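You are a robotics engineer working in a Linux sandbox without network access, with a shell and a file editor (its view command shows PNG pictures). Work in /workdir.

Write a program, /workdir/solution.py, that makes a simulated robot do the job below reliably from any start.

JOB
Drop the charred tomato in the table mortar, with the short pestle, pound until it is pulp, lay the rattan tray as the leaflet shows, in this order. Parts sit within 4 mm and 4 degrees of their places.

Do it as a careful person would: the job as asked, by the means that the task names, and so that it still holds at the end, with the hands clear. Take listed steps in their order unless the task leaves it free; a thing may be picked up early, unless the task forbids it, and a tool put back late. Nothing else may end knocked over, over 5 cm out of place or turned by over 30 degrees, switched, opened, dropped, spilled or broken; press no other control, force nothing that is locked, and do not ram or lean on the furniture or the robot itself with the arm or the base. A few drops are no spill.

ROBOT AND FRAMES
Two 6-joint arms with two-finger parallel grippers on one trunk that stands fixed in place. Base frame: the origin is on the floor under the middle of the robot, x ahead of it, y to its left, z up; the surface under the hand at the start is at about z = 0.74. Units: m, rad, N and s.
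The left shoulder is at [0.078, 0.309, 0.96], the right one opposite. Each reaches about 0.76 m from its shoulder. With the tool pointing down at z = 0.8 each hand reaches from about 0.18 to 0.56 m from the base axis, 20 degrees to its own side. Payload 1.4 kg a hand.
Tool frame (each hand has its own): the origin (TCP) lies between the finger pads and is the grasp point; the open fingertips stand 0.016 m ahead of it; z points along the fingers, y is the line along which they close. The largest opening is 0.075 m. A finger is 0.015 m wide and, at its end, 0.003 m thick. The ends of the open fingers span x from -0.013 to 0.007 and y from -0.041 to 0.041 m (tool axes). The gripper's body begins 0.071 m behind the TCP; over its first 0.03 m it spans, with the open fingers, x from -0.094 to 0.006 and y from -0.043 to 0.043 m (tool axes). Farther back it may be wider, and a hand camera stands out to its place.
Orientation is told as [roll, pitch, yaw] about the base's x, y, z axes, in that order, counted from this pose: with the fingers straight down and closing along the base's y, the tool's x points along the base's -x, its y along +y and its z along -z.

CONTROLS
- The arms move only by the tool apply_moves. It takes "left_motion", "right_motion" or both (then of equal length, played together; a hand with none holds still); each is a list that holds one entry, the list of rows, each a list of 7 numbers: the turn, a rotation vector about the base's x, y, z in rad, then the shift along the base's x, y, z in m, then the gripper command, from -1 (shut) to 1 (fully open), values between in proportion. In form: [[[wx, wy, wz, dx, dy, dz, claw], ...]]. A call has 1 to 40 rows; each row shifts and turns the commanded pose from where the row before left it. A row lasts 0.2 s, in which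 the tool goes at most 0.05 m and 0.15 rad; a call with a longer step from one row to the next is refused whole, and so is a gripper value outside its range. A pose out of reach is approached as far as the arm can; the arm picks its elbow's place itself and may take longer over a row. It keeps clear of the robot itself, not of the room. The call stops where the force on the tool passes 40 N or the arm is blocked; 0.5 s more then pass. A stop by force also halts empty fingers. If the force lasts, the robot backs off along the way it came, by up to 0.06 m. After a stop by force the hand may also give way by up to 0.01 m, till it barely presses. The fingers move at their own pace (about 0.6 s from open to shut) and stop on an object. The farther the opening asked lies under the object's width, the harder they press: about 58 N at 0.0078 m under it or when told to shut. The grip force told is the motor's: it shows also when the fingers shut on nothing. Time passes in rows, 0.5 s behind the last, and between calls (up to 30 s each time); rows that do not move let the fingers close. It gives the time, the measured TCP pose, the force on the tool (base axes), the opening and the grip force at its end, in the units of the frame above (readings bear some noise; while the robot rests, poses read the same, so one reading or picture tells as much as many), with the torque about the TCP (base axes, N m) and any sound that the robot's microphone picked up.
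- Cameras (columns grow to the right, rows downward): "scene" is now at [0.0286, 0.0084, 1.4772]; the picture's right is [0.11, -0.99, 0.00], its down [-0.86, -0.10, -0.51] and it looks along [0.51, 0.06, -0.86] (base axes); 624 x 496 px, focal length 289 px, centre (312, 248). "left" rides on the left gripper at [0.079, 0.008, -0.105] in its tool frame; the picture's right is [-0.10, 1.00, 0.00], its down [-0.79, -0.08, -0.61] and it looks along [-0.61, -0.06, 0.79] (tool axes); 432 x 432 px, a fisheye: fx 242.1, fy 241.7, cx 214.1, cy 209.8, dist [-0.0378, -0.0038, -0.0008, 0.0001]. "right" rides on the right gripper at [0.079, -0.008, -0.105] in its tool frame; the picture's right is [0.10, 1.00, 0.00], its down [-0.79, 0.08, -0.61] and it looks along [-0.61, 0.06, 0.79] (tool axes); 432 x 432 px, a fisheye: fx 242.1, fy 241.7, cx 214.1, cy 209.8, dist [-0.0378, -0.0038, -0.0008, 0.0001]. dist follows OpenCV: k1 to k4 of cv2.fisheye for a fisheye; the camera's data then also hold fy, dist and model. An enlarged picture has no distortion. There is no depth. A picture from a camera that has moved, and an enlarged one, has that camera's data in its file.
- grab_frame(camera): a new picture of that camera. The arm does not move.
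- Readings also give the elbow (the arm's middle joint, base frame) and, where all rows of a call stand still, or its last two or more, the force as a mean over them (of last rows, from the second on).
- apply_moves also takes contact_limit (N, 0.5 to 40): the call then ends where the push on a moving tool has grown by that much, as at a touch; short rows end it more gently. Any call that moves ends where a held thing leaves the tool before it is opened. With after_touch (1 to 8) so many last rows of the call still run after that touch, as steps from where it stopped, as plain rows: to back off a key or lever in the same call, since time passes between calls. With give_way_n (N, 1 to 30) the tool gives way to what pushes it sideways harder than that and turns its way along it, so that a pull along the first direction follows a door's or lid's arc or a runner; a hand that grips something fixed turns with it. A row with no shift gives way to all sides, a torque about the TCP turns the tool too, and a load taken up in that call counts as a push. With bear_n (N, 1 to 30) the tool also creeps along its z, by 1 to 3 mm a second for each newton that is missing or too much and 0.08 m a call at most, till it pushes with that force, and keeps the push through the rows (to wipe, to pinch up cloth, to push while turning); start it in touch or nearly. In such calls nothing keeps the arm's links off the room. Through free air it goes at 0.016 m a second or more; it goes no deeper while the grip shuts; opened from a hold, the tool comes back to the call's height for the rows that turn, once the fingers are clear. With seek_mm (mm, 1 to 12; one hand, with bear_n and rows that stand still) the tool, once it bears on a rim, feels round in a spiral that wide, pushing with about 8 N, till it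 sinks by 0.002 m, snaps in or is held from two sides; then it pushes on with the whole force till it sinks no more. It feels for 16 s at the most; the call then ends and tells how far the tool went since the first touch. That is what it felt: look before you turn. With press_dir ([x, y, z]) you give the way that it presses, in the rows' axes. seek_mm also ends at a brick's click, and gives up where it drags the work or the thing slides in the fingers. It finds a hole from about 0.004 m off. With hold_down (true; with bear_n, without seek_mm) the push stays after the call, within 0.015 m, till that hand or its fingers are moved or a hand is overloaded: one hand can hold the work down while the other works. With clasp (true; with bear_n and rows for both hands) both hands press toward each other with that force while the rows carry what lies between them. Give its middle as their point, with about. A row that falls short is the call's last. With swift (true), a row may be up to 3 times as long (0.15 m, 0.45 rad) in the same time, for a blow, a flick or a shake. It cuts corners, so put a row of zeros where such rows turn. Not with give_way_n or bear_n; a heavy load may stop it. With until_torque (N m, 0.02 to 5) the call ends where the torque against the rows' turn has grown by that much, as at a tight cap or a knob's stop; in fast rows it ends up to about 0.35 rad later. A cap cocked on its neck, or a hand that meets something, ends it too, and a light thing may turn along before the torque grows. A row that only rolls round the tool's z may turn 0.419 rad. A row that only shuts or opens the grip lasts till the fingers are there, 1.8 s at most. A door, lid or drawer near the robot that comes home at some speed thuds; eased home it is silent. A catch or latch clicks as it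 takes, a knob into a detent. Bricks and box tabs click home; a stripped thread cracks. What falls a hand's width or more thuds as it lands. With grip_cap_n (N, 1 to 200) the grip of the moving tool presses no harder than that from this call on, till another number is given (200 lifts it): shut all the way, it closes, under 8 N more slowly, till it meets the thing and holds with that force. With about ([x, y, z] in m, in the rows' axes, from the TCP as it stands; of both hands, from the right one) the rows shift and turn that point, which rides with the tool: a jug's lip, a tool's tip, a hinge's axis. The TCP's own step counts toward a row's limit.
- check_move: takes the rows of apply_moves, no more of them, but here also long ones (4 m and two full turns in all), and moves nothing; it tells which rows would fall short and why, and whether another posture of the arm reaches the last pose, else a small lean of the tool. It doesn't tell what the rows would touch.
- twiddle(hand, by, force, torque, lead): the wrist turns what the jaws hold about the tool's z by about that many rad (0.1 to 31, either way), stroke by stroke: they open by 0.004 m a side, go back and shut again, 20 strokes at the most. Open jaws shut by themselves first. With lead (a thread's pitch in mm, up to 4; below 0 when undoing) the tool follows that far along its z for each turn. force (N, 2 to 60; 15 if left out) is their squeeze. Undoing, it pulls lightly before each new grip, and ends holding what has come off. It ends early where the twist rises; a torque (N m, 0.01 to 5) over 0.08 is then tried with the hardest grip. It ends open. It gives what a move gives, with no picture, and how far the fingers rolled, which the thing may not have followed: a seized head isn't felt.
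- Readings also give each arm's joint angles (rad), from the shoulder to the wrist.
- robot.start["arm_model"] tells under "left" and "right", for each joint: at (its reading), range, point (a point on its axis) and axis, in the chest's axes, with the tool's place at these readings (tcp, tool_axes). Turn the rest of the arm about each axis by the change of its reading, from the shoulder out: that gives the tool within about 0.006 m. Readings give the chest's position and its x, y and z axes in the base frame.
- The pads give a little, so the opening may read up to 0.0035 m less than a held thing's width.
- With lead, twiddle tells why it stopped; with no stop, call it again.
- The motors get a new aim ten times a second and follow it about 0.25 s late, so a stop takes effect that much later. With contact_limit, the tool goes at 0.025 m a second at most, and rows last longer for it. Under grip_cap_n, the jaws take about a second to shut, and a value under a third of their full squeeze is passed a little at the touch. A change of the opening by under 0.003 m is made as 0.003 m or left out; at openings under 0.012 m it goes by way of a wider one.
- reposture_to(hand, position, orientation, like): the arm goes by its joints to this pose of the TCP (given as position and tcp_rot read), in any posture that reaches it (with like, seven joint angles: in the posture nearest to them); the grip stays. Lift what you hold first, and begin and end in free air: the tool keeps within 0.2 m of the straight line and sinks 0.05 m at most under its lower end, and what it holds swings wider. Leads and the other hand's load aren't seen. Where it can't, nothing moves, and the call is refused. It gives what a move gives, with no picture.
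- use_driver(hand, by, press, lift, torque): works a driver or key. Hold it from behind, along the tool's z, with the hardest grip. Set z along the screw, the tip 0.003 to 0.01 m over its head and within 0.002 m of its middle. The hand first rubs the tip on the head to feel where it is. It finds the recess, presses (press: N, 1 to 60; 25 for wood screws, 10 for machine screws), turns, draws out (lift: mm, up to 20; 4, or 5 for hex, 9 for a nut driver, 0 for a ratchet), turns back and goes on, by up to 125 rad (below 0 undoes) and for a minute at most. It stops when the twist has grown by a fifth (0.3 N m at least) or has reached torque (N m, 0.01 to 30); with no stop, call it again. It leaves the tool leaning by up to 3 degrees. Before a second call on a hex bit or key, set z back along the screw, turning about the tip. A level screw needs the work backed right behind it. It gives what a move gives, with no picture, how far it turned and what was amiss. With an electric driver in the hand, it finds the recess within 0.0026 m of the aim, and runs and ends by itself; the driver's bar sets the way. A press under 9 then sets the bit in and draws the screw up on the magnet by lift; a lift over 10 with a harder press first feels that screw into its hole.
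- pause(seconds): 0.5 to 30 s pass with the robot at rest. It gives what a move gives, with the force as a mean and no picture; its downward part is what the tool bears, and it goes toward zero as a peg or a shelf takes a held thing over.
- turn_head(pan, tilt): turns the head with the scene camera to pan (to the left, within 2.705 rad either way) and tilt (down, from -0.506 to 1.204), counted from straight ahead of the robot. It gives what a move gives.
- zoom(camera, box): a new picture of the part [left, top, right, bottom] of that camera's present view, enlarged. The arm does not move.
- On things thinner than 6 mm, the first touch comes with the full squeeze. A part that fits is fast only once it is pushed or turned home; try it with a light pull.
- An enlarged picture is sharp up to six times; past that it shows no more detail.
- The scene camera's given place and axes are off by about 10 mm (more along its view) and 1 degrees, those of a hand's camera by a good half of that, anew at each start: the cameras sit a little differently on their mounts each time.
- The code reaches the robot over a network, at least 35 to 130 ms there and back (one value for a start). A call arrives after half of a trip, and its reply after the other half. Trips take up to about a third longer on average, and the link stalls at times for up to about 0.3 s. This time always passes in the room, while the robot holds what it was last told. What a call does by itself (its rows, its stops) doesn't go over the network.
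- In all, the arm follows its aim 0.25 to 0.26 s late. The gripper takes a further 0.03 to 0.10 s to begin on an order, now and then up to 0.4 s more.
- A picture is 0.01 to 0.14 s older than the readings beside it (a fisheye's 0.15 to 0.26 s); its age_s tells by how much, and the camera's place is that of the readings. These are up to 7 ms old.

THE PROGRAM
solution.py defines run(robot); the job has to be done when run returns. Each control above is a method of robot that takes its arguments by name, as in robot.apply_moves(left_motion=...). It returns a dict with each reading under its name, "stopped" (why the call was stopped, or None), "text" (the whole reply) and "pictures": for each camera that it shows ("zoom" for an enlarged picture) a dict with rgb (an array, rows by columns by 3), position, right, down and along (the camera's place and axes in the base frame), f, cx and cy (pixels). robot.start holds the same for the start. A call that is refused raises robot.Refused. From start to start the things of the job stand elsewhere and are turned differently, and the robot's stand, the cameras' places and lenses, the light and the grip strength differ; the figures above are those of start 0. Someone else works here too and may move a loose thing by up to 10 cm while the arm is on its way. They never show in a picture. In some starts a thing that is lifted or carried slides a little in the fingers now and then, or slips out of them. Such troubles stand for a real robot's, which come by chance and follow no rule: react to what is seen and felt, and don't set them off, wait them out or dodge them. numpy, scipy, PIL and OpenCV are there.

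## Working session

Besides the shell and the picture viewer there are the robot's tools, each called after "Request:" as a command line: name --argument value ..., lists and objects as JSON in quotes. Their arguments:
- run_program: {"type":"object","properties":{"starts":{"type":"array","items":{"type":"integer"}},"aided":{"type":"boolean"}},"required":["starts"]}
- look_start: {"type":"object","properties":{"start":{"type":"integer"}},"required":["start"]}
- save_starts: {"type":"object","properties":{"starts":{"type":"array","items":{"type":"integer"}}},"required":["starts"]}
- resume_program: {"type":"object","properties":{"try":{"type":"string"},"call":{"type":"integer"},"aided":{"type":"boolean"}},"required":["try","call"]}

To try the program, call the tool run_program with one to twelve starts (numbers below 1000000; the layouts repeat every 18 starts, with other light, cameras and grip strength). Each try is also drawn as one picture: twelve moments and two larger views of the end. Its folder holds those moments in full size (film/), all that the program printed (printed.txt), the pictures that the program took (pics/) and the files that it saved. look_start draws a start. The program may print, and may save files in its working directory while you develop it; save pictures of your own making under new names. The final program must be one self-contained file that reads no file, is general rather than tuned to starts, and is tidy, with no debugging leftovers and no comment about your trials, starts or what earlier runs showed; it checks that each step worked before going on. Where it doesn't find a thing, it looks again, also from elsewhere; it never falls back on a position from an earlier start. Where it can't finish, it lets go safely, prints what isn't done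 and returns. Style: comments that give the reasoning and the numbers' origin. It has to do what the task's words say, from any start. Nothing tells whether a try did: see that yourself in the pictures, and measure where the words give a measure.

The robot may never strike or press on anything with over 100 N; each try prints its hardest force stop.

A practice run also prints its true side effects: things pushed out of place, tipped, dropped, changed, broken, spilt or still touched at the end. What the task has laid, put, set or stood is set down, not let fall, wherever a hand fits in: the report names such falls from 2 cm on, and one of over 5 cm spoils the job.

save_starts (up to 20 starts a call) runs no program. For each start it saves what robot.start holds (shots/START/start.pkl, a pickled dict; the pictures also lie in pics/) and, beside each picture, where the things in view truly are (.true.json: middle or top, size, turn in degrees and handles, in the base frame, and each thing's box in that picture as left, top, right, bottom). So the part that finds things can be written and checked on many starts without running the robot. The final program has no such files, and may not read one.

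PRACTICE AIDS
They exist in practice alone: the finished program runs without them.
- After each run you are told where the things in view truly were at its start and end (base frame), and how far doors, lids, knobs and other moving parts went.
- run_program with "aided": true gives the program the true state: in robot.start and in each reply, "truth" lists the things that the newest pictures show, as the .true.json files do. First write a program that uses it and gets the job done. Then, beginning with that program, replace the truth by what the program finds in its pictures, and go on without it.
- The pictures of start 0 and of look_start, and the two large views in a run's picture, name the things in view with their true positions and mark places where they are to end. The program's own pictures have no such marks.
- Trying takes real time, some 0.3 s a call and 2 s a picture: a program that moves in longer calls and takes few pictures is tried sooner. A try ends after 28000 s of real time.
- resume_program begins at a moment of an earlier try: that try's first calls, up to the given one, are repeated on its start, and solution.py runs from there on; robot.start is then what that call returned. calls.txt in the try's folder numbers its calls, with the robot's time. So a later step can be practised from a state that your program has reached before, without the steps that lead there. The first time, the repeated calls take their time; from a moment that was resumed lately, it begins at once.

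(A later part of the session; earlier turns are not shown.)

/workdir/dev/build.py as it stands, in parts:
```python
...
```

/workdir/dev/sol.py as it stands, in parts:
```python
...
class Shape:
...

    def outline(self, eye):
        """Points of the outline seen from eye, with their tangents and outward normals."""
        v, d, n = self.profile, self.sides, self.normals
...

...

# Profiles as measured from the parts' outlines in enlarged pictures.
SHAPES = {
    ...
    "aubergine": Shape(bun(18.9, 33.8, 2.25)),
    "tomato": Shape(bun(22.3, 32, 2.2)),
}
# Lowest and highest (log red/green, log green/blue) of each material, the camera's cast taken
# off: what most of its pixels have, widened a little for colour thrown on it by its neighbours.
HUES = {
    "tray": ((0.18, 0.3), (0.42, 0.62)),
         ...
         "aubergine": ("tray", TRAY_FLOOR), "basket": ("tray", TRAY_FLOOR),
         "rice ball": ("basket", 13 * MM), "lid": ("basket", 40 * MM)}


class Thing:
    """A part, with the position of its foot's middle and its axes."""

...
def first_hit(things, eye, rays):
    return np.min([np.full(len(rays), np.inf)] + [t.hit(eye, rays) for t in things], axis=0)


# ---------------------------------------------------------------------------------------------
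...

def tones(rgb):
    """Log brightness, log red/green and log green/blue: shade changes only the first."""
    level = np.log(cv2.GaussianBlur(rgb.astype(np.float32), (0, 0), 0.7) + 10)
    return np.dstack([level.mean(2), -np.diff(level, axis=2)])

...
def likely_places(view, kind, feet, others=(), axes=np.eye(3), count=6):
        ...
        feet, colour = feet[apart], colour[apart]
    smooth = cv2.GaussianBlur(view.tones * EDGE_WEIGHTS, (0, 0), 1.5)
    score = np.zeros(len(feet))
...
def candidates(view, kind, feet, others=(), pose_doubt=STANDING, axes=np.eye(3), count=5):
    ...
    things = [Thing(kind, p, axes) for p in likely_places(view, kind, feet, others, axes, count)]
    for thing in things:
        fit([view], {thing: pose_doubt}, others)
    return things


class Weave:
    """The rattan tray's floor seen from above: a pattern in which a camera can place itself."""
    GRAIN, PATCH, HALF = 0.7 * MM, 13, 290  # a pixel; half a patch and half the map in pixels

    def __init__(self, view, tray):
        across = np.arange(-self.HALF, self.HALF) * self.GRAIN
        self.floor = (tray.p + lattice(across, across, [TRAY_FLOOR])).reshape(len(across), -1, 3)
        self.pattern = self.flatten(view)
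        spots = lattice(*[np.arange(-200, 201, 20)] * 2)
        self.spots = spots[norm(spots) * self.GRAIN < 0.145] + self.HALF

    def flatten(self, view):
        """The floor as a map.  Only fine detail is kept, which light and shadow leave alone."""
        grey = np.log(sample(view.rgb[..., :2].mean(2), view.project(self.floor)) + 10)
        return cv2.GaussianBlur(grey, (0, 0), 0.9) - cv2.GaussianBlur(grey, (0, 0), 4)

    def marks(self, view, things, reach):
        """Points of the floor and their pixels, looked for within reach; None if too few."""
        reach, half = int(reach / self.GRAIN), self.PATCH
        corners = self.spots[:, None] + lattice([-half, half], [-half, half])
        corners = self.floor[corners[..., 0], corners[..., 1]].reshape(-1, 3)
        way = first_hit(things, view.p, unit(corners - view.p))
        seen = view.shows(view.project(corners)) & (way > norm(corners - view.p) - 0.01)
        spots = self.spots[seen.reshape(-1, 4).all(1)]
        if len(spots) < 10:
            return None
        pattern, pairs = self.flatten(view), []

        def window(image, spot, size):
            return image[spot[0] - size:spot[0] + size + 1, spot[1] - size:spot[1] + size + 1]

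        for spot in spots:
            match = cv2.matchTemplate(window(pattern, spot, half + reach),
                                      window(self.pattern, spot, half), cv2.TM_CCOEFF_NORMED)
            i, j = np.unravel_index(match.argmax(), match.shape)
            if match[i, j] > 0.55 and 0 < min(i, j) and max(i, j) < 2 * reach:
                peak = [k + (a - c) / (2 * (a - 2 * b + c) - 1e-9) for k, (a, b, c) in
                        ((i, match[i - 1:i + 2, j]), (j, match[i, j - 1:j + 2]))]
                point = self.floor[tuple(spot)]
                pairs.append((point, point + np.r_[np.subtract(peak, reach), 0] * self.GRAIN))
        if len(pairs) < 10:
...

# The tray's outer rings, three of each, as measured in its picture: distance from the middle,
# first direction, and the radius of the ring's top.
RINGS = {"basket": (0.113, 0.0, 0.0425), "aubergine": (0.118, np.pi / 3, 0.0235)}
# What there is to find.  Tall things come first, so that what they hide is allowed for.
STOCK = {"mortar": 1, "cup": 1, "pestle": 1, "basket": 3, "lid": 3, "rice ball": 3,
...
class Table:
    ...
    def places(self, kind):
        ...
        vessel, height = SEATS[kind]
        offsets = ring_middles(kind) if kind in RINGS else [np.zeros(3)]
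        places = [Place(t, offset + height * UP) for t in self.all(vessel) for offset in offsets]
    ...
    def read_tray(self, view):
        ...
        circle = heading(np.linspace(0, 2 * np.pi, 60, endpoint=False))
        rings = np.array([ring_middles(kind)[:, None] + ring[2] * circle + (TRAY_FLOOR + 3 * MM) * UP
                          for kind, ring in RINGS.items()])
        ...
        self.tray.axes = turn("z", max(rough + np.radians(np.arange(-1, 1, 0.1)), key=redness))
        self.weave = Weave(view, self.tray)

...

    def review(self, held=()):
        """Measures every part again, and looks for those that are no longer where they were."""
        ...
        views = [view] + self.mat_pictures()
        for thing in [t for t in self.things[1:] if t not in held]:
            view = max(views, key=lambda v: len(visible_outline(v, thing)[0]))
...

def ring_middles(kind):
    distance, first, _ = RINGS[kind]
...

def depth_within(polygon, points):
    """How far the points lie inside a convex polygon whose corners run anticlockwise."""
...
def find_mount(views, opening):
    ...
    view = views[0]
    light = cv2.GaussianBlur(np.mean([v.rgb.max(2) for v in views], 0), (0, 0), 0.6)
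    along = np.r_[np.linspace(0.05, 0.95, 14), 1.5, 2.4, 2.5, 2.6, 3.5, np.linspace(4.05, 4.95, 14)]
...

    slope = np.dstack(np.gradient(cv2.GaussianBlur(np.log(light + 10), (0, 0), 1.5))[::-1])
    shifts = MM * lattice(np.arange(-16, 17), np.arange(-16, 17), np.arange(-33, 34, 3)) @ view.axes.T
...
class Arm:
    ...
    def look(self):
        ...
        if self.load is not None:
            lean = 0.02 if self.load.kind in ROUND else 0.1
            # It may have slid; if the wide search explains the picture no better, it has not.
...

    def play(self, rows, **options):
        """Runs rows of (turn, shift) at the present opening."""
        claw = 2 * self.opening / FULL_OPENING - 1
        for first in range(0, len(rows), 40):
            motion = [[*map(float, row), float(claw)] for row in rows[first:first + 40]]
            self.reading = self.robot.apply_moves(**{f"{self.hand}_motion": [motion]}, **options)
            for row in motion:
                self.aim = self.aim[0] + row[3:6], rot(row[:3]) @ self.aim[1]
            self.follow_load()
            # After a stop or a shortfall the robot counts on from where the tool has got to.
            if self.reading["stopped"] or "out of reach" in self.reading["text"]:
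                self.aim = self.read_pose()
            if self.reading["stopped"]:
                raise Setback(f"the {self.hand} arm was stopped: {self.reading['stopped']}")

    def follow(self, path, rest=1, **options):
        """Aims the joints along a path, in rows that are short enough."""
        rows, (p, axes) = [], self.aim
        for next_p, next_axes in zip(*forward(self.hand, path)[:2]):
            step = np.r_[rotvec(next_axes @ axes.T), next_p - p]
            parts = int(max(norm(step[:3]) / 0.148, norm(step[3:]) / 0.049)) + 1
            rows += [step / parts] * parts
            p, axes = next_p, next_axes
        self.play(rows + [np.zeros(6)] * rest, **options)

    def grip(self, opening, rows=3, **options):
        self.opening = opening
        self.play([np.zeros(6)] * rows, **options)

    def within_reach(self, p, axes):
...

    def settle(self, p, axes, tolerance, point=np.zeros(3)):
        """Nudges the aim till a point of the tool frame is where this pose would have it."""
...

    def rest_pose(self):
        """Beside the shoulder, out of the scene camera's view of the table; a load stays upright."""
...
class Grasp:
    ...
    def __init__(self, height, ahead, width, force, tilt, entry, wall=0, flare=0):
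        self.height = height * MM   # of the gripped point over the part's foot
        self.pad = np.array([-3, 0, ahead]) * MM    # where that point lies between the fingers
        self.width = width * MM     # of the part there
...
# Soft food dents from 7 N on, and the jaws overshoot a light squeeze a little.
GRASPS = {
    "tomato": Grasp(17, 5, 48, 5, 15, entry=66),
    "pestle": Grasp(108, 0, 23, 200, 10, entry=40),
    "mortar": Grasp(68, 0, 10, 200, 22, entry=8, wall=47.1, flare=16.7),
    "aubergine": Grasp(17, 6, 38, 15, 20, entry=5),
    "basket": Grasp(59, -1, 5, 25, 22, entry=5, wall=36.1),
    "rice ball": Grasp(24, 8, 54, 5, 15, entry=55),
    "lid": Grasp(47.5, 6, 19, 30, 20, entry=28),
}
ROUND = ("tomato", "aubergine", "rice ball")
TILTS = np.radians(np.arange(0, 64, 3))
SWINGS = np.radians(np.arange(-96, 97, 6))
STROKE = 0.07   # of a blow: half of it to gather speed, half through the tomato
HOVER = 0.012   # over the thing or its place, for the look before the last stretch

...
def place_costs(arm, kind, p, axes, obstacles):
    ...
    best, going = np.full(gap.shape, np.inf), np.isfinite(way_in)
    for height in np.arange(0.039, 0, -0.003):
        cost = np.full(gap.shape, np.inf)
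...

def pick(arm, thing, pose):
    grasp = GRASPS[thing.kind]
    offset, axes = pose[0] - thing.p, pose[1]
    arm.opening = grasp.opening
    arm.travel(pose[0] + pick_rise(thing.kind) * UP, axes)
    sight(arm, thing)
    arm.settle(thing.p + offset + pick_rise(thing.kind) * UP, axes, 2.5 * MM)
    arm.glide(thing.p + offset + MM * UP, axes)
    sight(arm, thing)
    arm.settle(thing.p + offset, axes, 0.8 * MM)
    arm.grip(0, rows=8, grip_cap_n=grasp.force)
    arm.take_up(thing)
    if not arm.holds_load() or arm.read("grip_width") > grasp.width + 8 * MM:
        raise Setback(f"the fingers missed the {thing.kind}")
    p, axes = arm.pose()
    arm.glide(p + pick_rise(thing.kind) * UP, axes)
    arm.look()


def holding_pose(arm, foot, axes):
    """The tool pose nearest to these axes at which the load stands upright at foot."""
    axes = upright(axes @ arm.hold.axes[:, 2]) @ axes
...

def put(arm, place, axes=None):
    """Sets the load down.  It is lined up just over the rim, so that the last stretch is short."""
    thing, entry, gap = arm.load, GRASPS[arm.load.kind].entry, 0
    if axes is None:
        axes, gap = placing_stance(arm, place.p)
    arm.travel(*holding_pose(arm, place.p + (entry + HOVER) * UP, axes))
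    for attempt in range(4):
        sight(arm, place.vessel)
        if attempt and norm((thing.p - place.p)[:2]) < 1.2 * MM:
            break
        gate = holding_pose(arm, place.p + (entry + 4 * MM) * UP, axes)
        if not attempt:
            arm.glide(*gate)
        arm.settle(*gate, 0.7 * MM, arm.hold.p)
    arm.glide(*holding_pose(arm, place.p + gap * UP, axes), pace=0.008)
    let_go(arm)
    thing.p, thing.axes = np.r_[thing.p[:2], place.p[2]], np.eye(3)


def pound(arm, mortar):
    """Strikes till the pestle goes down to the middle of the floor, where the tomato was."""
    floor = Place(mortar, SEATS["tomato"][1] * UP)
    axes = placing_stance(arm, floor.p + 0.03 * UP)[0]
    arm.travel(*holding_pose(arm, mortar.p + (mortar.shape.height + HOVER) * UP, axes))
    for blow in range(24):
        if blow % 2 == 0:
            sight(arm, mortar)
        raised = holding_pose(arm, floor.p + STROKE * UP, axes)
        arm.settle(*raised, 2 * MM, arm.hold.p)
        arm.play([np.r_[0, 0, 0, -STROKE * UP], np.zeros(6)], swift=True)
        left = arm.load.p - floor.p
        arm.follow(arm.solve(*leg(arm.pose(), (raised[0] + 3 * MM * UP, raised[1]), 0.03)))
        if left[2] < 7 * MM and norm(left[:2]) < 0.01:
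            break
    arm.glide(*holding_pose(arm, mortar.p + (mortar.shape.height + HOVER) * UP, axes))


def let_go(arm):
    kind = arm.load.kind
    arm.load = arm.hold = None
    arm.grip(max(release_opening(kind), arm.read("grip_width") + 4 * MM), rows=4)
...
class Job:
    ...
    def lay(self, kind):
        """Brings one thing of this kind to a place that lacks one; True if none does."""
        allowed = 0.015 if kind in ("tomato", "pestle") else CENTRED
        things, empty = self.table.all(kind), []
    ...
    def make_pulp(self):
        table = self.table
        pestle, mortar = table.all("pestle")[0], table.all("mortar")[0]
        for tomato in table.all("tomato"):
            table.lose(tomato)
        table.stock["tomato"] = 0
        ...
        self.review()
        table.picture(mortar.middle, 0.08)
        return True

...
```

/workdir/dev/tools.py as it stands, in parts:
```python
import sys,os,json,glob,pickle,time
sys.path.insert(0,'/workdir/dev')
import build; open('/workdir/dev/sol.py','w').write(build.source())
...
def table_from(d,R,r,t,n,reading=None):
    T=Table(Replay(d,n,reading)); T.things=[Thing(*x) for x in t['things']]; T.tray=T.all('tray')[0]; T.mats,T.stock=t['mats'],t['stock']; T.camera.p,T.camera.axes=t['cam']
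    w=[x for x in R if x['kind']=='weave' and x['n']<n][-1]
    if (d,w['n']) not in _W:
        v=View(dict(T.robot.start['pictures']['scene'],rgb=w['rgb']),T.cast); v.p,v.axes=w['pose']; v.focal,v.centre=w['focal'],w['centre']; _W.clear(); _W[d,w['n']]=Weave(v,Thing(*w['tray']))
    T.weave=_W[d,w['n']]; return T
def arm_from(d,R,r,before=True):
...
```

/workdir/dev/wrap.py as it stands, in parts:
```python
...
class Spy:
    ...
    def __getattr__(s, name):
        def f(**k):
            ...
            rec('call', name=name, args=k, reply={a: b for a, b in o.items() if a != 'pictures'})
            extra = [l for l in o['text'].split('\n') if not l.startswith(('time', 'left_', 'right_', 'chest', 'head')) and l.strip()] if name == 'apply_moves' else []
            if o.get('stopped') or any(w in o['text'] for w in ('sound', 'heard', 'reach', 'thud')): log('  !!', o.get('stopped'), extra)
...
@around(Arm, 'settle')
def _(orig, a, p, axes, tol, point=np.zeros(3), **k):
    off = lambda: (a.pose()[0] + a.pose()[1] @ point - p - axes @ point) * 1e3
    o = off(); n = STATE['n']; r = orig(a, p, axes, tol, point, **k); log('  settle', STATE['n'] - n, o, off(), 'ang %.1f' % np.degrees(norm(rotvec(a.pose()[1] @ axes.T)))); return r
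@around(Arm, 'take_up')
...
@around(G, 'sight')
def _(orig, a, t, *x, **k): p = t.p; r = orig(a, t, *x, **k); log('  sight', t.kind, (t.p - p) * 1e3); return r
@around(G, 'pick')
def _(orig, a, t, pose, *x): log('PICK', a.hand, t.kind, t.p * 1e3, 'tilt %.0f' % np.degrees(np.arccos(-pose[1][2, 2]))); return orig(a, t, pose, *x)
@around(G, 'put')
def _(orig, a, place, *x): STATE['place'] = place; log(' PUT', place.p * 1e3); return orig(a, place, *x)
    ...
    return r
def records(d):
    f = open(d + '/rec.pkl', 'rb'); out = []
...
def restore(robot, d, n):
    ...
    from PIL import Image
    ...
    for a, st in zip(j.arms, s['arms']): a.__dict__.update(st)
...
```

```bash
cd /workdir/dev; cp -r src src_v1; cat > /tmp/e.py <<'E'
import sys; sys.path.insert(0,'/workdir/dev')
from ed import *
sub('''# Profiles as measured from''','''def hoop(inner, outer, height):
    return [(0, 0), (outer, 0), (outer, height), (inner, height), (inner, 0.1), (0, 0.1)]


# Profiles as measured from''')
sub('''    "tomato": Shape(bun(22.3, 32, 2.2)),
''','''    "tomato": Shape(bun(22.3, 32, 2.2)),
    "mortar ring": Shape(hoop(40, 45, 8)),
    "basket ring": Shape(hoop(41, 46, 6.5)),
    "aubergine ring": Shape(hoop(22, 26, 6.5)),
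''')
sub('''"lid": ("basket", 40 * MM)}
''','''"lid": ("basket", 40 * MM)}
# The middles of the cane rings on the tray's floor, as measured in its picture.
RINGS = {"mortar": np.zeros((1, 3)), "basket": 0.113 * heading(np.radians([0, 120, 240])),
         "aubergine": 0.118 * heading(np.radians([60, 180, 300]))}
''')
sub('''    def outline(self, eye):
        points, tangents, normals = self.shape''','''    def solids(self):
        """The thing itself, and for the tray its rings as well."""
        rings = RINGS if self.kind == "tray" else {}
        return [self] + [Thing(f"{kind} ring", self.p + self.axes @ (middle + TRAY_FLOOR * UP))
                         for kind in rings for middle in rings[kind]]

    def outline(self, eye):
        points, tangents, normals = self.shape''')
sub('''    return np.min([np.full(len(rays), np.inf)] + [t.hit(eye, rays) for t in things], axis=0)
''','''    return np.min([np.full(len(rays), np.inf)]
                  + [solid.hit(eye, rays) for t in things for solid in t.solids()], axis=0)
''')
sub('''    for thing in things:
        if norm(thing.middle - thing.middle.clip(low, high)) < thing.size + 0.06:
            gap = np.minimum(gap, thing.distance(points))
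''','''    for solid in (solid for thing in things for solid in thing.solids()):
        if norm(solid.middle - solid.middle.clip(low, high)) < solid.size + 0.06:
            gap = np.minimum(gap, solid.distance(points))
''')
span('class Weave:',None,'''class Weave:
    """The rattan tray's floor seen from above: a pattern in which a camera can place itself."""
    GRAIN, PATCH, HALF = 0.7 * MM, 14, 300  # a pixel; half a patch and half the map in pixels

    def __init__(self, view, tray, things):
        across = np.arange(-self.HALF, self.HALF) * self.GRAIN
        self.tray, self.grid = tray, lattice(across, across, [TRAY_FLOOR]).reshape(len(across), -1, 3)
        self.pattern, self.mask = self.flatten(view, things)
        spots = lattice(*[np.arange(-200, 201, 20)] * 2)
        self.spots = spots[norm(spots) * self.GRAIN < 0.148] + self.HALF

    def flatten(self, view, things):
        """The floor as a map, and where it shows.  Only fine detail is kept, which shade spares."""
        floor = self.tray.p + self.grid @ self.tray.axes.T
        pixels, coarse = view.project(floor), floor[2::5, 2::5] - view.p
        way = first_hit(things, view.p, unit(coarse).reshape(-1, 3)).reshape(len(coarse), -1)
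        free = np.float32(way > norm(coarse) - MM).repeat(5, 0).repeat(5, 1)
        mask = cv2.erode(free * view.shows(pixels), np.ones((5, 5)))
        grey = np.log(sample(view.rgb[..., :2].mean(2), pixels) + 10)
        shade = blur(grey * mask, 4) / (blur(mask, 4) + 1e-6)
        return (blur(grey, 0.9) - shade).clip(-0.2, 0.2) * mask, mask

    def marks(self, view, things, reach):
        """Points of the floor and their pixels, looked for within reach; None if too few."""
        reach, half = int(reach / self.GRAIN), self.PATCH
        pattern, mask = self.flatten(view, things)
        sums = ((pattern, self.pattern), (pattern ** 2, self.mask), (mask, self.pattern ** 2),
                (mask, self.mask))
        enough, pairs = 0.4 * (2 * half + 1) ** 2, []

        def window(image, spot, size):
            return image[spot[0] - size:spot[0] + size + 1, spot[1] - size:spot[1] + size + 1]

        for spot in self.spots:
            if (window(mask, spot, half) * window(self.mask, spot, half)).sum() < enough:
                continue
            product, here, there, shared = (
                cv2.matchTemplate(window(a, spot, half + reach), window(b, spot, half), cv2.TM_CCORR)
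                for a, b in sums)
            match = product / np.sqrt(abs(here * there) + 1e-6) * np.minimum(1, shared / enough)
            i, j = np.unravel_index(match.argmax(), match.shape)
            if match[i, j] > 0.55 and 0 < min(i, j) and max(i, j) < 2 * reach:
                peak = [k + (a - c) / (2 * (a - 2 * b + c) - 1e-9) for k, (a, b, c) in
                        ((i, match[i - 1:i + 2, j]), (j, match[i, j - 1:j + 2]))]
                point = self.grid[tuple(spot)]
                pairs.append((point, point + np.r_[np.subtract(peak, reach), 0] * self.GRAIN))
        if len(pairs) < 8:
            return None
        points, found = self.tray.p + np.array(pairs).transpose(1, 0, 2) @ self.tray.axes.T
        # The weave nearly repeats, so only matches that agree on one plane are kept.
        agree = cv2.findHomography(points[:, :2], found[:, :2], cv2.RANSAC, MM)[1][:, 0] > 0
        return (points[agree], view.project(found[agree])) if agree.sum() >= 8 else None


''')
sub('''def tones(rgb):''','''def blur(image, width):
    return cv2.GaussianBlur(image, (0, 0), width)


def tones(rgb):''')
sub('cv2.GaussianBlur(rgb.astype(np.float32), (0, 0), 0.7)','blur(rgb.astype(np.float32), 0.7)')
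sub('cv2.GaussianBlur(view.tones * EDGE_WEIGHTS, (0, 0), 1.5)','blur(view.tones * EDGE_WEIGHTS, 1.5)')
sub('cv2.GaussianBlur(np.mean([v.rgb.max(2) for v in views], 0), (0, 0), 0.6)','blur(np.mean([v.rgb.max(2) for v in views], 0), 0.6)')
sub('cv2.GaussianBlur(np.log(light + 10), (0, 0), 1.5)','blur(np.log(light + 10), 1.5)')
span("# The tray's outer rings","# What there is to find","")
sub('offsets = ring_middles(kind) if kind in RINGS else [np.zeros(3)]','offsets = RINGS.get(kind, [np.zeros(3)])')
span('def ring_middles','def depth_within','')
span('        rings = np.array([ring_middles','        rough =','''        rings = np.vstack([RINGS[kind][:, None] + (SHAPES[kind].radius + 4.5 * MM) * circle
                           for kind in ("basket", "aubergine")]) + (TRAY_FLOOR + 3 * MM) * UP
        red = blur(view.tones[..., 1].clip(0.28, 0.42), 1.5)
''')
sub('self.weave = Weave(view, self.tray)','self.weave = Weave(view, self.tray, self.things)')
E
python /tmp/e.py; python - <<'E'
s=open('tools.py').read()
s=s.replace("w=[x for x in R if x['kind']=='weave' and x['n']<n][-1]","w=[x for x in R if x['kind']=='weave' and x['n']<n][0]")
s=s.replace("Weave(v,Thing(*w['tray']))","Weave(v,Thing(*w['tray']),[Thing(*w['tray'])])").replace("T.weave=_W[d,w['n']]; return T","T.weave=_W[d,w['n']]; T.weave.tray=T.tray; return T")
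open('tools.py','w').write(s)
E
cat > /tmp/q.py <<'E'
import sys; sys.path.insert(0,'/workdir/dev')
from tools import *
for d in ('008_start3',):
  R=records(d)
  for r in R:
    if r['kind']=='look' and r['n']>290:
        a,v=look_view(d,R,r); T=a.table
        if norm((r['pose'][0]-T.tray.p)[:2])>.17 or r['pose'][0][2]>.94: continue
        t=time.time(); mk=T.weave.marks(v,T.things,12*MM); t=time.time()-t
        if mk is None: print(r['n'],None); continue
        o=(v.on_level(mk[1],mk[0][0,2])-mk[0])[:,:2]*1e3; print(r['n'],len(o),o.mean(0),o.std(0),'%.2f'%t)
    if r['kind']=='review':
        T=table_from(d,R,r,r['table'],r['first']); T.tray.p,T.tray.axes=[x for x in R if x['kind']=='weave'][0]['tray'][1:]; v=T.picture(); mk=T.weave.marks(v,T.things,3*MM)
        if r['n'] in(28,131,170,200,312,342,436,505,547): o=(v.on_level(mk[1],mk[0][0,2])-mk[0])[:,:2]*1e3; print('  rev',r['n'],len(o),o.mean(0),o.std(0))
E
python /tmp/q.py
```

```text
  rev 28 336 [ 0.01 -0.  ] [0.02 0.02]
  rev 131 256 [ 0. -0.] [0.02 0.02]
  rev 170 255 [-0.54  0.33] [0.11 0.09]
  rev 200 255 [-0.63  0.44] [0.1  0.05]
293 87 [ 0.07 -0.13] [0.32 0.27] 0.15
299 115 [-0.09 -0.04] [0.26 0.18] 0.15
301 85 [-0.04 -0.07] [0.27 0.16] 0.13
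305 81 [ 0.11 -0.24] [0.42 0.33] 0.14
  rev 312 247 [-0.45  0.46] [0.12 0.11]
329 87 [-0.02 -0.06] [0.12 0.11] 0.13
331 81 [-0.04 -0.07] [0.12 0.12] 0.14
  rev 342 237 [-0.72  0.7 ] [0.14 0.14]
419 31 [-1.28 -1.39] [0.86 0.22] 0.10
423 30 [-0.79 -0.43] [0.2  0.73] 0.10
427 30 [-0.77 -0.81] [0.35 0.95] 0.10
  rev 436 222 [-0.77  0.71] [0.15 0.12]
458 71 [0.07 0.15] [0.38 0.26] 0.11
461 64 [0.05 0.14] [0.29 0.24] 0.11
491 46 [-0.2  0.2] [0.19 0.28] 0.10
496 43 [-0.22  0.18] [0.18 0.25] 0.11
  rev 505 134 [-0.77  0.71] [0.15 0.15]
526 30 [-0.47 -0.24] [0.49 0.25] 0.11
529 23 [-0.85  0.55] [1.6  0.68] 0.11
538 23 [-0.13  1.13] [0.88 0.33] 0.11
  rev 547 151 [-0.78  0.69] [0.14 0.18]
```

```bash
cd /workdir/dev; cat > /tmp/q.py <<'E'
import sys; sys.path.insert(0,'/workdir/dev')
from tools import *
ims=[]
for d,ns in (('008_start3',(53,54,105)),('008_start0',(59,60,114)),('008_start1',())):
  R=records(d); last={}; L=[]
  for r in R:
    if r['kind']=='call' and r['name']=='apply_moves':
        for h in SIDE:
            if h+'_motion' in r['args']:
                o=(r['args'][h+'_motion'][0][0][6]+1)*37.5
                if abs(o-last.get(h,75))>.1 and o>0: L.append((round(o,1),round(r['reply'][h+'_grip_width']*1e3,1)))
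                last[h]=o
  print(L[:30])
  rv=[r for r in R if r['kind']=='review'][1:]
  for r in (rv[0],rv[1],rv[min(3,len(rv)-1)] if d[-1]=='0' else rv[min(2,len(rv)-1)]):
    T=table_from(d,R,r,r['table'],r['first']); m=T.all('mortar')[0]
    for k in range(3):
        v=T.picture()
        if v.shows(v.project(m.middle)):
            c=v.project(m.p+.06*UP); s=2.2; im=cv2.warpAffine((v.rgb*1.4).clip(0,255).astype(np.uint8),np.float32([[s,0,230-s*c[0]],[0,s,200-s*c[1]]]),(460,400),flags=cv2.INTER_CUBIC)
            for u in (v.project(m.p+.033*heading(np.linspace(0,6.28,30))+.035*UP)-c)*s+[230,200]: cv2.circle(im,(int(u[0]),int(u[1])),1,(0,255,255),-1)
            ims.append(label(im,r['n'])); break
mont(ims,3)
E
python /tmp/q.py
```

```text
[(66.0, 66.0), (54.0, 53.9), (41.0, 40.9), (35.0, 35.0), (28.0, 28.2), (22.0, 22.3), (28.0, 28.2), (22.0, 22.0), (28.0, 27.9), (22.0, 22.0), (56.0, 55.8), (50.0, 50.5), (56.0, 56.1), (56.0, 56.4), (50.0, 49.6), (56.0, 56.1), (50.0, 50.5), (56.0, 55.8), (50.0, 50.2), (23.0, 23.6), (17.0, 16.7), (23.0, 22.6), (17.0, 17.0), (23.0, 23.2), (17.0, 17.4), (72.0, 72.2), (57.0, 55.8), (72.0, 57.3)]
[(66.0, 66.1), (54.0, 53.2), (41.0, 40.6), (35.0, 34.7), (28.0, 27.6), (22.0, 21.7), (28.0, 28.0), (22.0, 22.0), (28.0, 28.0), (22.0, 22.0), (56.0, 55.6), (50.0, 50.0), (56.0, 56.0)]
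[(66.0, 66.1), (54.0, 53.9), (41.0, 41.2)]
```

View /tmp/a.png

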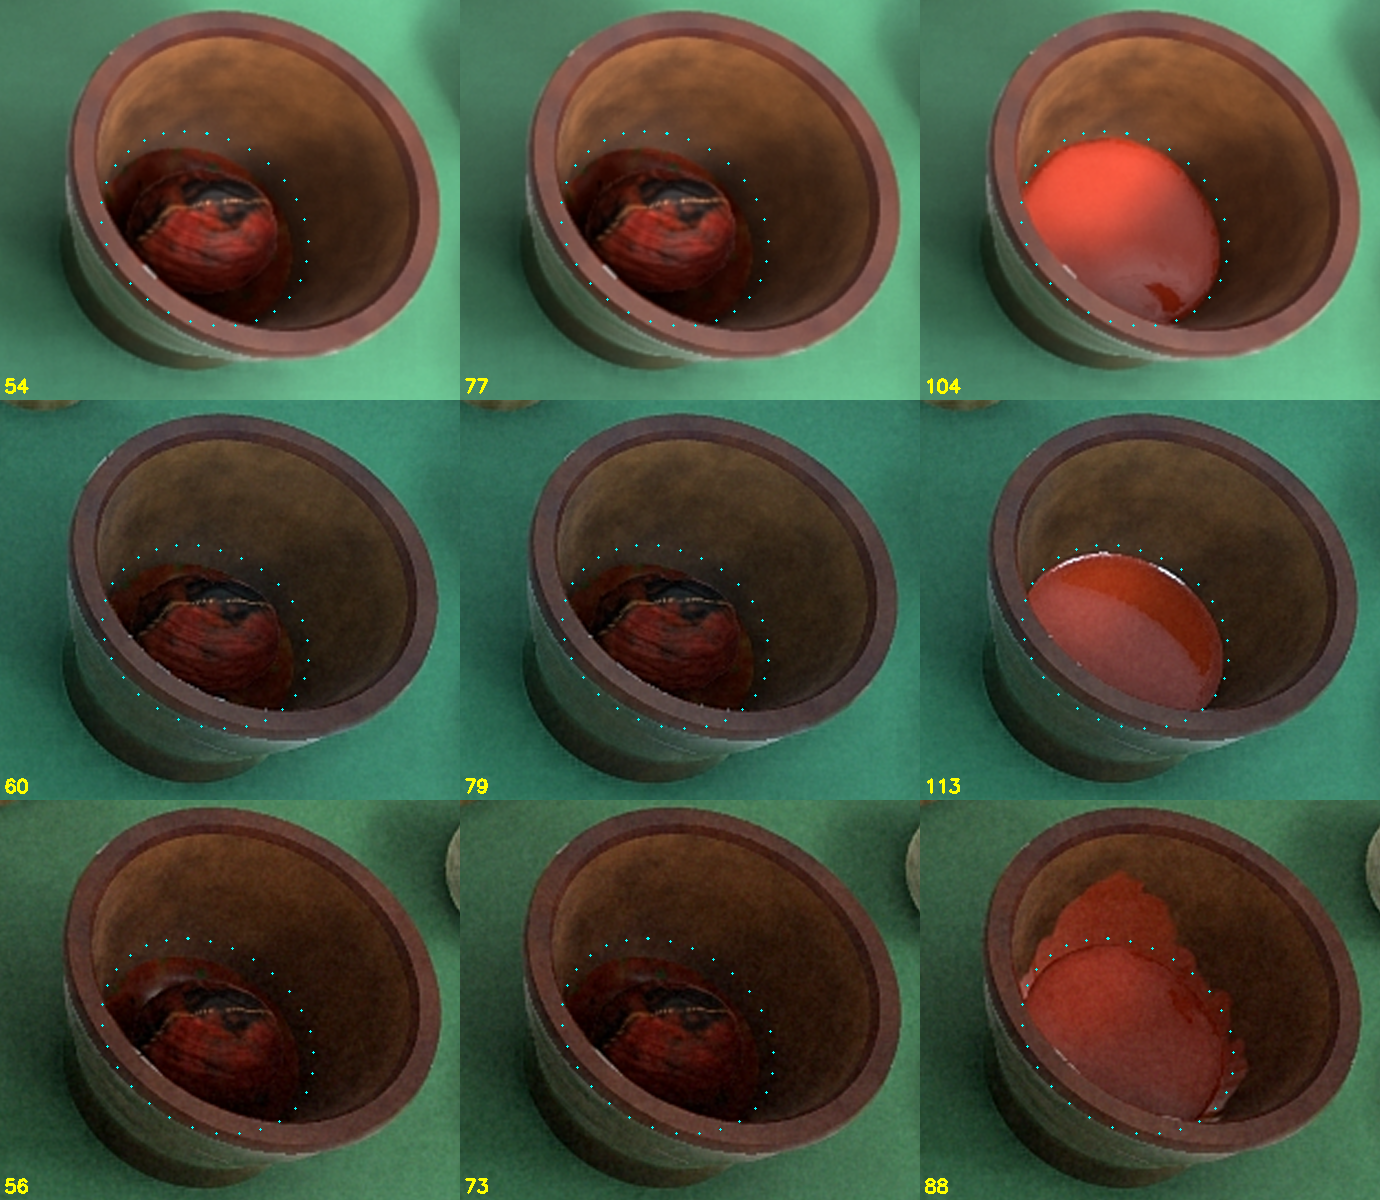

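```bash
cd /workdir/dev; cat > /tmp/e.py <<'E'
import sys; sys.path.insert(0,'/workdir/dev')
from ed import *
span('''    def review(self, held=()):''','''        for thing in [t for t in self.things[1:]''','''    def track_tray(self):
        """Follows the tray by its weave, or finds it anew if it has gone far.  Gives its picture."""
        tray, view = self.tray, self.tray_picture()
        marks = self.weave.marks(view, self.things, 8 * MM)
        if marks is None or len(marks[0]) < 25:
            view = self.find_tray()
            fit([view], {tray: STANDING}, self.things)
            self.read_tray(view)
            return view
        was, now = marks[0], view.on_level(marks[1], tray.p[2] + TRAY_FLOOR)
        a, b = was - was.mean(0), now - now.mean(0)
        twist = turn("z", np.arctan2(np.cross(a, b)[:, 2].sum(), (a * b).sum()))
        tray.p, tray.axes = now.mean(0) + twist @ (tray.p - was.mean(0)), twist @ tray.axes
        return view

    def redness(self, mortar):
        """How bright in red the darkest quarter of the mortar's contents is."""
        view = self.picture(mortar.middle, 0.15)
        points = lattice(*[np.arange(-0.026, 0.027, 0.002)] * 2, [0.035])
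        points = mortar.p + points[norm(points[:, :2]) < 0.026]
        seen = mortar.hit(view.p, unit(points - view.p)) > norm(points - view.p)
        return np.percentile(sample(view.rgb[..., 0], view.project(points[seen])), 25)

    def review(self, held=()):
        """Measures every part again, and looks for those that are no longer where they were."""
        views = [self.track_tray()] + self.mat_pictures()
''')
# --- arm
span('''    def play(self, rows''','''    def grip(self''','''    def play(self, rows, **options):
        """Runs rows of (turn, shift) at the present opening.  Rows that are too long are split."""
        claw, limit = 2 * self.opening / FULL_OPENING - 1, 3 if options.get("swift") else 1
        parts = [int(max(norm(row[:3]) / 0.148, norm(row[3:]) / 0.049) / limit) + 1 for row in rows]
        rows = [[*map(float, row / n), float(claw)] for row, n in zip(rows, parts) for _ in range(n)]
        for first in range(0, len(rows), 40):
            motion = rows[first:first + 40]
            self.reading = self.robot.apply_moves(**{f"{self.hand}_motion": [motion]}, **options)
            for row in motion:
                self.aim = self.aim[0] + row[3:6], rot(row[:3]) @ self.aim[1]
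            self.follow_load()
            # After a stop or a shortfall the robot counts on from where the tool has got to.
            if self.reading["stopped"] or "out of reach" in self.reading["text"]:
                self.aim = self.read_pose()
            if self.reading["stopped"]:
                raise Setback(self.reading["stopped"])

    def follow(self, path, rest=1, **options):
        """Aims the joints along a path."""
        rows, (p, axes) = [], self.aim
        for next_p, next_axes in zip(*forward(self.hand, path)[:2]):
            rows.append(np.r_[rotvec(next_axes @ axes.T), next_p - p])
            p, axes = next_p, next_axes
        self.play(rows + [np.zeros(6)] * rest, **options)

    def nudge(self, shift, twist=np.zeros(3), **options):
        self.play([np.r_[twist, shift], np.zeros(6)], **options)

''')
span('''    def settle(self''','''    def rest_pose''','''    def settle(self, p, axes, across, up, point=np.zeros(3)):
        """Nudges the aim till a point of the tool frame is where this pose would have it.

        Every nudge scatters by 0.7 mm sideways and up to 3 mm in height.  So a small error is
        only partly made good, lest the arm hunt, and the tolerances widen by and by.
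        """
        for count in range(12):
            now_p, now_axes = self.pose()
            off, twist = p + axes @ point - now_p - now_axes @ point, rotvec(axes @ now_axes.T)
            if max(norm(off[:2]) / across, abs(off[2]) / up, norm(twist) / 0.025) < 1 + count / 10:
                return
            off -= off.clip(-3 * MM, 3 * MM) * [0.15, 0.15, 0.4]
            self.nudge(off - np.cross(0.7 * twist, now_axes @ point), 0.7 * twist)

    def lower(self, goal):
        """Lowers the load's foot to goal, keeping it in line.  Tells how far above that it stops.

        The arm pushes with about 0.5 N for each millimetre that it lags, so it gives up at 6 N.
        """
        lag = 0
        while (off := goal - self.load.p)[2] < -0.8 * MM and lag < 12 * MM:
            step, before = min(6 * MM, 1.5 * MM - off[2]), self.load.p[2]
            self.nudge(np.r_[0.7 * off[:2], -step])
            lag += step - (before - self.load.p[2])
        return -off[2]

    def relax(self):
        """Takes the strain out of the arm but for a slight push down, or it would spring when freed."""
        p, axes = self.read_pose()
        row = np.r_[rotvec(axes @ self.aim[1].T), p - 2 * MM * UP - self.aim[0]]
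        if norm(row[3:]) > 5 * MM:
            self.play([row / 3] * 3 + [np.zeros(6)])

''')
sub('''            lean = 0.02 if self.load.kind in ROUND else 0.1''','''            lean = 0.002 if self.load.kind in ROUND else 0.1''')
# --- handling
sub('''np.array([-3, 0, ahead]) * MM    # where''','''np.array([ahead / 3 - 3, 0, ahead]) * MM  # where''')
span('''GRASPS = {''','''ROUND =''','''GRASPS = {
    "tomato": Grasp(17, 5, 48, 5, 15, entry=66),
    "pestle": Grasp(108, 0, 23, 200, 10, entry=40),
    "mortar": Grasp(68, 0, 10, 200, 22, entry=8, wall=47.1, flare=16.7),
    "aubergine": Grasp(19, 9, 38, 15, 20, entry=6),
    "basket": Grasp(59, -1, 5, 25, 22, entry=6, wall=36.1),
    "rice ball": Grasp(27, 12, 54, 4, 15, entry=55),
    "lid": Grasp(47.5, 6, 19, 30, 20, entry=28),
}
''')
sub('''STROKE = 0.07   # of a blow: half of it to gather speed, half through the tomato
HOVER = 0.012 ''','''HOVER = 0.014 ''')
sub('''np.arange(0.039, 0, -0.003)''','''np.arange(0.038, 0, -0.002)''')
span('''def pick(arm''','''def holding_pose''','''def pick(arm, thing, pose):
    grasp, above = GRASPS[thing.kind], pick_rise(thing.kind) * UP
    offset, axes = pose[0] - thing.p, pose[1]
    arm.opening = grasp.opening
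    arm.travel(thing.p + offset + above, axes)
    sight(arm, thing)
    arm.settle(thing.p + offset + above, axes, 3 * MM, 8 * MM)
    arm.glide(thing.p + offset, axes)
    sight(arm, thing)
    arm.settle(thing.p + offset, axes, MM, 1.3 * MM)
    arm.take_up(thing)
    arm.grip(0, rows=8, grip_cap_n=grasp.force)
    if abs(arm.read("grip_width") - grasp.width + MM) > 3 * MM + 0.2 * grasp.width:
        let_go(arm)
        raise Setback(f"the fingers missed the {thing.kind}")
    p, axes = arm.pose()
    arm.glide(p + above, axes)
    arm.look()


''')
span('''def put(arm''',None,'''def put(arm, place, axes=None):
    """Sets the load down.  It is lined up just over the rim, so that the last stretch is short."""
    thing, entry, gap = arm.load, GRASPS[arm.load.kind].entry, 0
    exact = 4 * MM if thing.kind == "tomato" or place.vessel is None else MM
    if axes is None:
        axes, gap = placing_stance(arm, place.p)
    arm.travel(*holding_pose(arm, place.p + (entry + HOVER) * UP, axes))
    sight(arm, place.vessel)
    # If it catches on the rim, the pictures were a little off: it then tries round the place.
    for shift in [np.zeros(3)] * 2 + list(1.5 * MM * heading(np.radians([0, 180, 90, 270]))):
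        gate = shift + (entry + 7 * MM) * UP
        arm.glide(*holding_pose(arm, place.p + gate, axes))
        sight(arm, place.vessel)
        arm.settle(*holding_pose(arm, place.p + gate, axes), exact, 4 * MM, arm.hold.p)
        if arm.lower(place.p + shift + gap * UP) < 3 * MM + exact:
            break
        arm.relax()
    else:
        raise Setback(f"the {thing.kind} does not go into its place")
    if thing.kind == "rice ball":
        arm.settle(*holding_pose(arm, place.p + gap * UP, axes), 0.8 * MM, 3 * MM, arm.hold.p)
    let_go(arm)
    thing.p, thing.axes = np.r_[thing.p[:2], place.p[2]], np.eye(3)


def pound(arm, mortar):
    """Strikes, harder by and by, till the pestle goes down to the floor where the tomato was."""
    floor = Place(mortar, SEATS["tomato"][1] * UP)
    axes = placing_stance(arm, floor.p + 0.03 * UP)[0]
    arm.travel(*holding_pose(arm, mortar.p + (mortar.shape.height + HOVER) * UP, axes))
    left = SHAPES["tomato"].height
    for blow in range(30):
        if blow % 3 == 0:
            sight(arm, mortar)
        stroke = min(0.035 + 0.01 * (blow // 6), 0.065)
        raised = holding_pose(arm, floor.p + (max(left - 0.014, 0) + stroke) * UP, axes)
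        arm.follow(arm.solve(*leg(arm.pose(), raised, 0.03)))
        arm.settle(*raised, 3 * MM, 4 * MM, arm.hold.p)
        try:
            arm.nudge(-stroke * UP, swift=True)
            left = (arm.load.p - floor.p)[2]
        except Setback:
            if not arm.holds_load():
                raise
        if left < 6 * MM:
            break
    arm.glide(*holding_pose(arm, mortar.p + (mortar.shape.height + HOVER) * UP, axes))


def let_go(arm):
    kind = arm.load.kind
    arm.load = arm.hold = None
    arm.relax()
    arm.grip(max(release_opening(kind), arm.read("grip_width") + 4 * MM), rows=4)
    # Opened in a basket the fingers would wedge there and lift it, so they close again a little.
    # If they then still find the ball, they had no room to open, and try a little higher.
    for _ in range(4 if kind == "rice ball" else 0):
        arm.grip(0.045, rows=5)
        if arm.read("grip_width") < 0.048:
            break
        arm.nudge(4 * MM * UP)
        arm.grip(release_opening(kind), rows=4)
    p, axes = arm.pose()
    arm.glide(arm.within_reach(p + max(pick_rise(kind), GRASPS[kind].entry) * UP, axes), axes)


''')
sub('''        pestle, mortar = table.all("pestle")[0], table.all("mortar")[0]
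''','''        pestle, mortar = table.all("pestle")[0], table.all("mortar")[0]
        table.redness(mortar)
''')
sub('''        table.picture(mortar.middle, 0.08)
''','''        table.redness(mortar)
''')
sub('''        allowed = 0.015 if kind in ("tomato", "pestle") else CENTRED''','''        allowed = 0.015 if kind in ("tomato", "pestle", "rice ball") else CENTRED if kind == "aubergine" else 4.5 * MM''')
E
python /tmp/e.py; python - <<'E'
s=open('wrap.py').read()
s=s.replace("def _(orig, a, p, axes, tol, point=np.zeros(3), **k):","def _(orig, a, p, axes, tol, up, point=np.zeros(3), **k):").replace("orig(a, p, axes, tol, point, **k)","orig(a, p, axes, tol, up, point, **k)")
s=s.replace("def _(orig, a, t, *x, **k): p = t.p; r = orig(a, t, *x, **k); log('  sight', t.kind, (t.p - p) * 1e3); return r","def _(orig, a, t, *x, **k):\n    p = t and t.p; r = orig(a, t, *x, **k)\n    if t and t.kind != 'tray': log('  sight', t.kind, (t.p - p) * 1e3)\n    return r")
s=s.replace("def records(d):","""@around(Arm, 'lower')
def _(orig, a, g): n = STATE['n']; r = orig(a, g); log('  lower', STATE['n'] - n, (a.load.p - g) * 1e3, 'F', a.read('ft_force')); return r
@around(Table, 'redness')
def _(orig, T, m): r = orig(T, m); log('redness %.0f' % r); return r
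def records(d):""")
s=s.replace("('time', 'left_', 'right_', 'chest', 'head')","('time', 'left', 'right', 'chest', 'head')")
s=s.replace("w = [r for r in R if r['kind'] == 'weave' and r['n'] <= n][-1]","w = [r for r in R if r['kind'] == 'weave' and r['n'] <= n][0]")
s=s.replace("T.read_tray(v)\n","tr = Thing(*w['tray']); T.weave = Weave(v, tr, [tr]); T.weave.tray = T.tray; rec(**{k: x for k, x in w.items() if k != 'n'})\n")
open('wrap.py','w').write(s)
E
cat t2.py all2.sh
```

```text
from tools import *
class Fake:
    def __init__(s,n): s.start=pickle.load(open(f'../shots/{n}/start.pkl','rb'))
def tilt(R): return round(np.degrees(np.arccos(-R[2,2])))
def mock(n):
    J=Job(Fake(n)); T=J.table; tr=json.load(open(f'../shots/{n}/pics/000_scene.true.json'))['things']; T.things=true_things(n); T.tray=T.all('tray')[0]
    yaw={t['name']:np.radians(t['yaw']+90) for t in tr}; T.tray.axes=turn('z',yaw['rattan tray'])
    box=np.array([[1,1],[-1,1],[-1,-1],[1,-1]])
    cl=np.mean([t.p for t in T.all('basket')+T.all('lid')],0); cr=T.all('tomato')[0].p+turn('z',yaw['table mortar'])@[-.05,0,0]
    T.mats=[cl[:2]+(box*[.175,.125])@turn('z',yaw['rice basket'])[:2,:2].T,cr[:2]+(box*[.175,.135])@turn('z',yaw['table mortar'])[:2,:2].T]
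    return J
if __name__=='__main__':
  for n in map(int,sys.argv[1:]):
    J=mock(n); T=J.table; out=[]; t0=time.time()
    for kind in ('tomato','mortar','aubergine','basket','rice ball','lid'):
        todo=T.all(kind); out.append('|')
        for place in T.places(kind):
            try:
                for arm,thing,PL in J.moves(todo,place):
                    pl=PL.p; c,_,pose=plan(arm,[thing],pl); up=(pose[0]+pick_rise(kind)*UP,pose[1]); arm.opening=GRASPS[kind].opening; arm.reading=dict(arm.reading); arm.reading[arm.hand+'_grip_width']=GRASPS[kind].width
                    arm.route(arm.rest_pose(),up); arm.pose=lambda:pose; arm.take_up(thing); arm.opening=0
                    ax,gap=placing_stance(arm,pl); h=holding_pose(arm,pl+(GRASPS[kind].entry+HOVER)*UP,ax); arm.route(up,h); arm.load=None; thing.p=pl
                    out.append(f"{arm.hand[0].upper()}{tilt(ax)}:{c:.0f}"+(f"g{gap*1000:.0f}" if gap else '')+(f'>({pl[2]:.3f})' if PL is not place else ''))
                todo.remove(thing)
            except Setback as e:
                out.append('FAIL '+str(e)[-14:]); t=todo.pop(); t.p=place.p
                for a in J.arms: a.load=None
    print(n,T.tray.p[:2],*out,round(time.time()-t0),flush=True)
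export OMP_NUM_THREADS=1 OPENBLAS_NUM_THREADS=1; python t2.py 0 1 2 3 4 5 6 7 8 > /tmp/o1 2>&1 & sleep 2; python t2.py 9 10 11 12 13 14 15 16 17 > /tmp/o2 2>&1; wait; cat /tmp/o1 /tmp/o2
```

```bash
cd /workdir/dev; bash all2.sh; python build.py wrap.py
```

```text
0 [0.54 0.04] | R18:4g12 | R37:1 | R24:0>(0.740) L24:0 R30:0 R24:0 | L45:2 L27:0 L27:0 | R54:15g26 R39:10g24 R15:7g20 | L51:1 L15:0 L30:0 17
1 [0.48 0.04] | R18:4g12 | R37:1 | R21:0>(0.740) L21:0 R21:0 R21:0 | L33:0 L27:0 L27:0 | R45:12g26 R30:9g22 R15:7g20 | L39:0 L15:0 L21:0 23
2 [0.52 0.04] | R18:4g12 | R37:1 | R27:0 R21:0>(0.740) L21:0 R21:0 | L39:1 L27:0 L27:0 | R54:13g26 R15:7g20 R33:10g24 | L45:0 L27:0 L21:0 20
3 [0.41 0.09] | R18:4g12 | L37:1 | R21:0>(0.740) L21:0 R21:0 R21:0 | L27:0 L27:0 L27:0 | R39:10g24 R33:9g24 R15:7g20 | L21:0 L15:0 L21:0 22
4 [0.47 0.05] | R18:4g12 | R37:1 | R21:0>(0.745) L21:0 R21:0 R21:0 | L30:0 L27:0 L27:0 | R42:11g24 R30:9g22 R15:7g20 | L36:0 L15:0 L21:0 21
5 [0.48 0.05] | R18:4g12 | R37:1 | R21:0>(0.808) L21:0 R21:0 R21:0 | L30:0 L27:0 L27:0 | R45:11g26 R30:9g22 R15:7g20 | L36:0 L15:0 L21:0 21
6 [0.52 0.09] | R18:4g12 | L37:1 | R24:0>(0.740) L21:0 R33:0 R27:0 | L39:1 L27:0 L27:0 | R18:0g2>(0.740) L42:10g24 R45:11g26 R15:8g20 | L42:0 L15:0 L33:0 30
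7 [0.48 0.  ] | R18:4g12 | R37:1 | R45:6 R21:0 R21:0 | L36:0 L27:0 L27:0 | R39:10g24 R24:8g22 R15:7g20 | L42:0 L15:0 L27:0 19
8 [0.44 0.05] | R18:4g12 | R37:1 | R21:0>(0.745) L21:0 R21:0 R21:0 | L27:0 L27:0 L27:0 | R39:10g24 R27:8g22 R15:7g20 | L30:0 L15:0 L15:0 27
9 [0.49 0.04] | R18:4g12 | R37:1 | R21:0 R21:0>(0.740) L21:0 R21:0 | L36:0 L27:0 L27:0 | R48:12g26 R15:7g20 R30:9g22 | L39:0 L24:0 L21:0 21
10 [0.51 0.05] | R18:4g12 | R37:1 | R27:0 R24:0>(0.745) L21:0 R27:0 | L39:1 L27:0 L27:0 | R54:13g26 R15:7g20 R36:10g24 | L42:0 L24:0 L33:0 19
11 [ 0.53 -0.1 ] | R18:4g12 | R37:1 | R42:1 R24:0 R27:0 | R39:1 L27:0 L42:1 | R42:10g24 R18:8g22 R15:7g20 | L15:0>(0.740) R42:0 L21:0 L48:1 14
12 [0.53 0.05] | R18:4g12 | R37:1 | R24:0>(0.740) L21:0 R30:0 R27:0 | L45:1 L27:0 L27:0 | R15:0g2>(0.745) L51:12g26 R39:10g24 R15:7g20 | L48:1 L15:0 L27:0 23
13 [0.5 0.1] | R18:4g12 | R37:1 | R30:0 R27:0>(0.745) L21:0 R27:0 | L33:0 L27:0 L27:0 | R54:23g36 R15:7g20 R42:10g24 | L36:0 L15:0 L27:0 18
14 [0.53 0.09] | R18:4g12 | L37:1 | R24:0>(0.740) L21:0 R30:0 R27:0 | L42:1 L27:0 L27:0 | R21:0g2>(0.745) L42:11g24 R48:12g26 R15:8g20 | L45:0 L15:0 L33:0 25
15 [0.48 0.1 ] | R18:4g12 | L37:1 | R21:0>(0.745) L21:0 R24:0 R21:0 | L27:0 L27:0 L27:0 | L45:11g26 R42:10g24 R15:7g20 | L33:0 L15:0 L24:0 21
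16 [0.48 0.  ] | R18:4g12 | R37:1 | R45:6 R21:0 R21:0 | L36:0 L27:0 L27:0 | R39:10g24 R24:8g22 R15:7g20 | L42:0 L15:0 L27:0 19
17 [0.43 0.05] | R18:4g12 | L37:1 | R21:0>(0.745) L21:0 R21:0 R21:0 | L27:0 L27:0 L27:0 | R36:10g24 R27:8g22 R15:7g20 | L27:0 L15:0 L15:0 28
```

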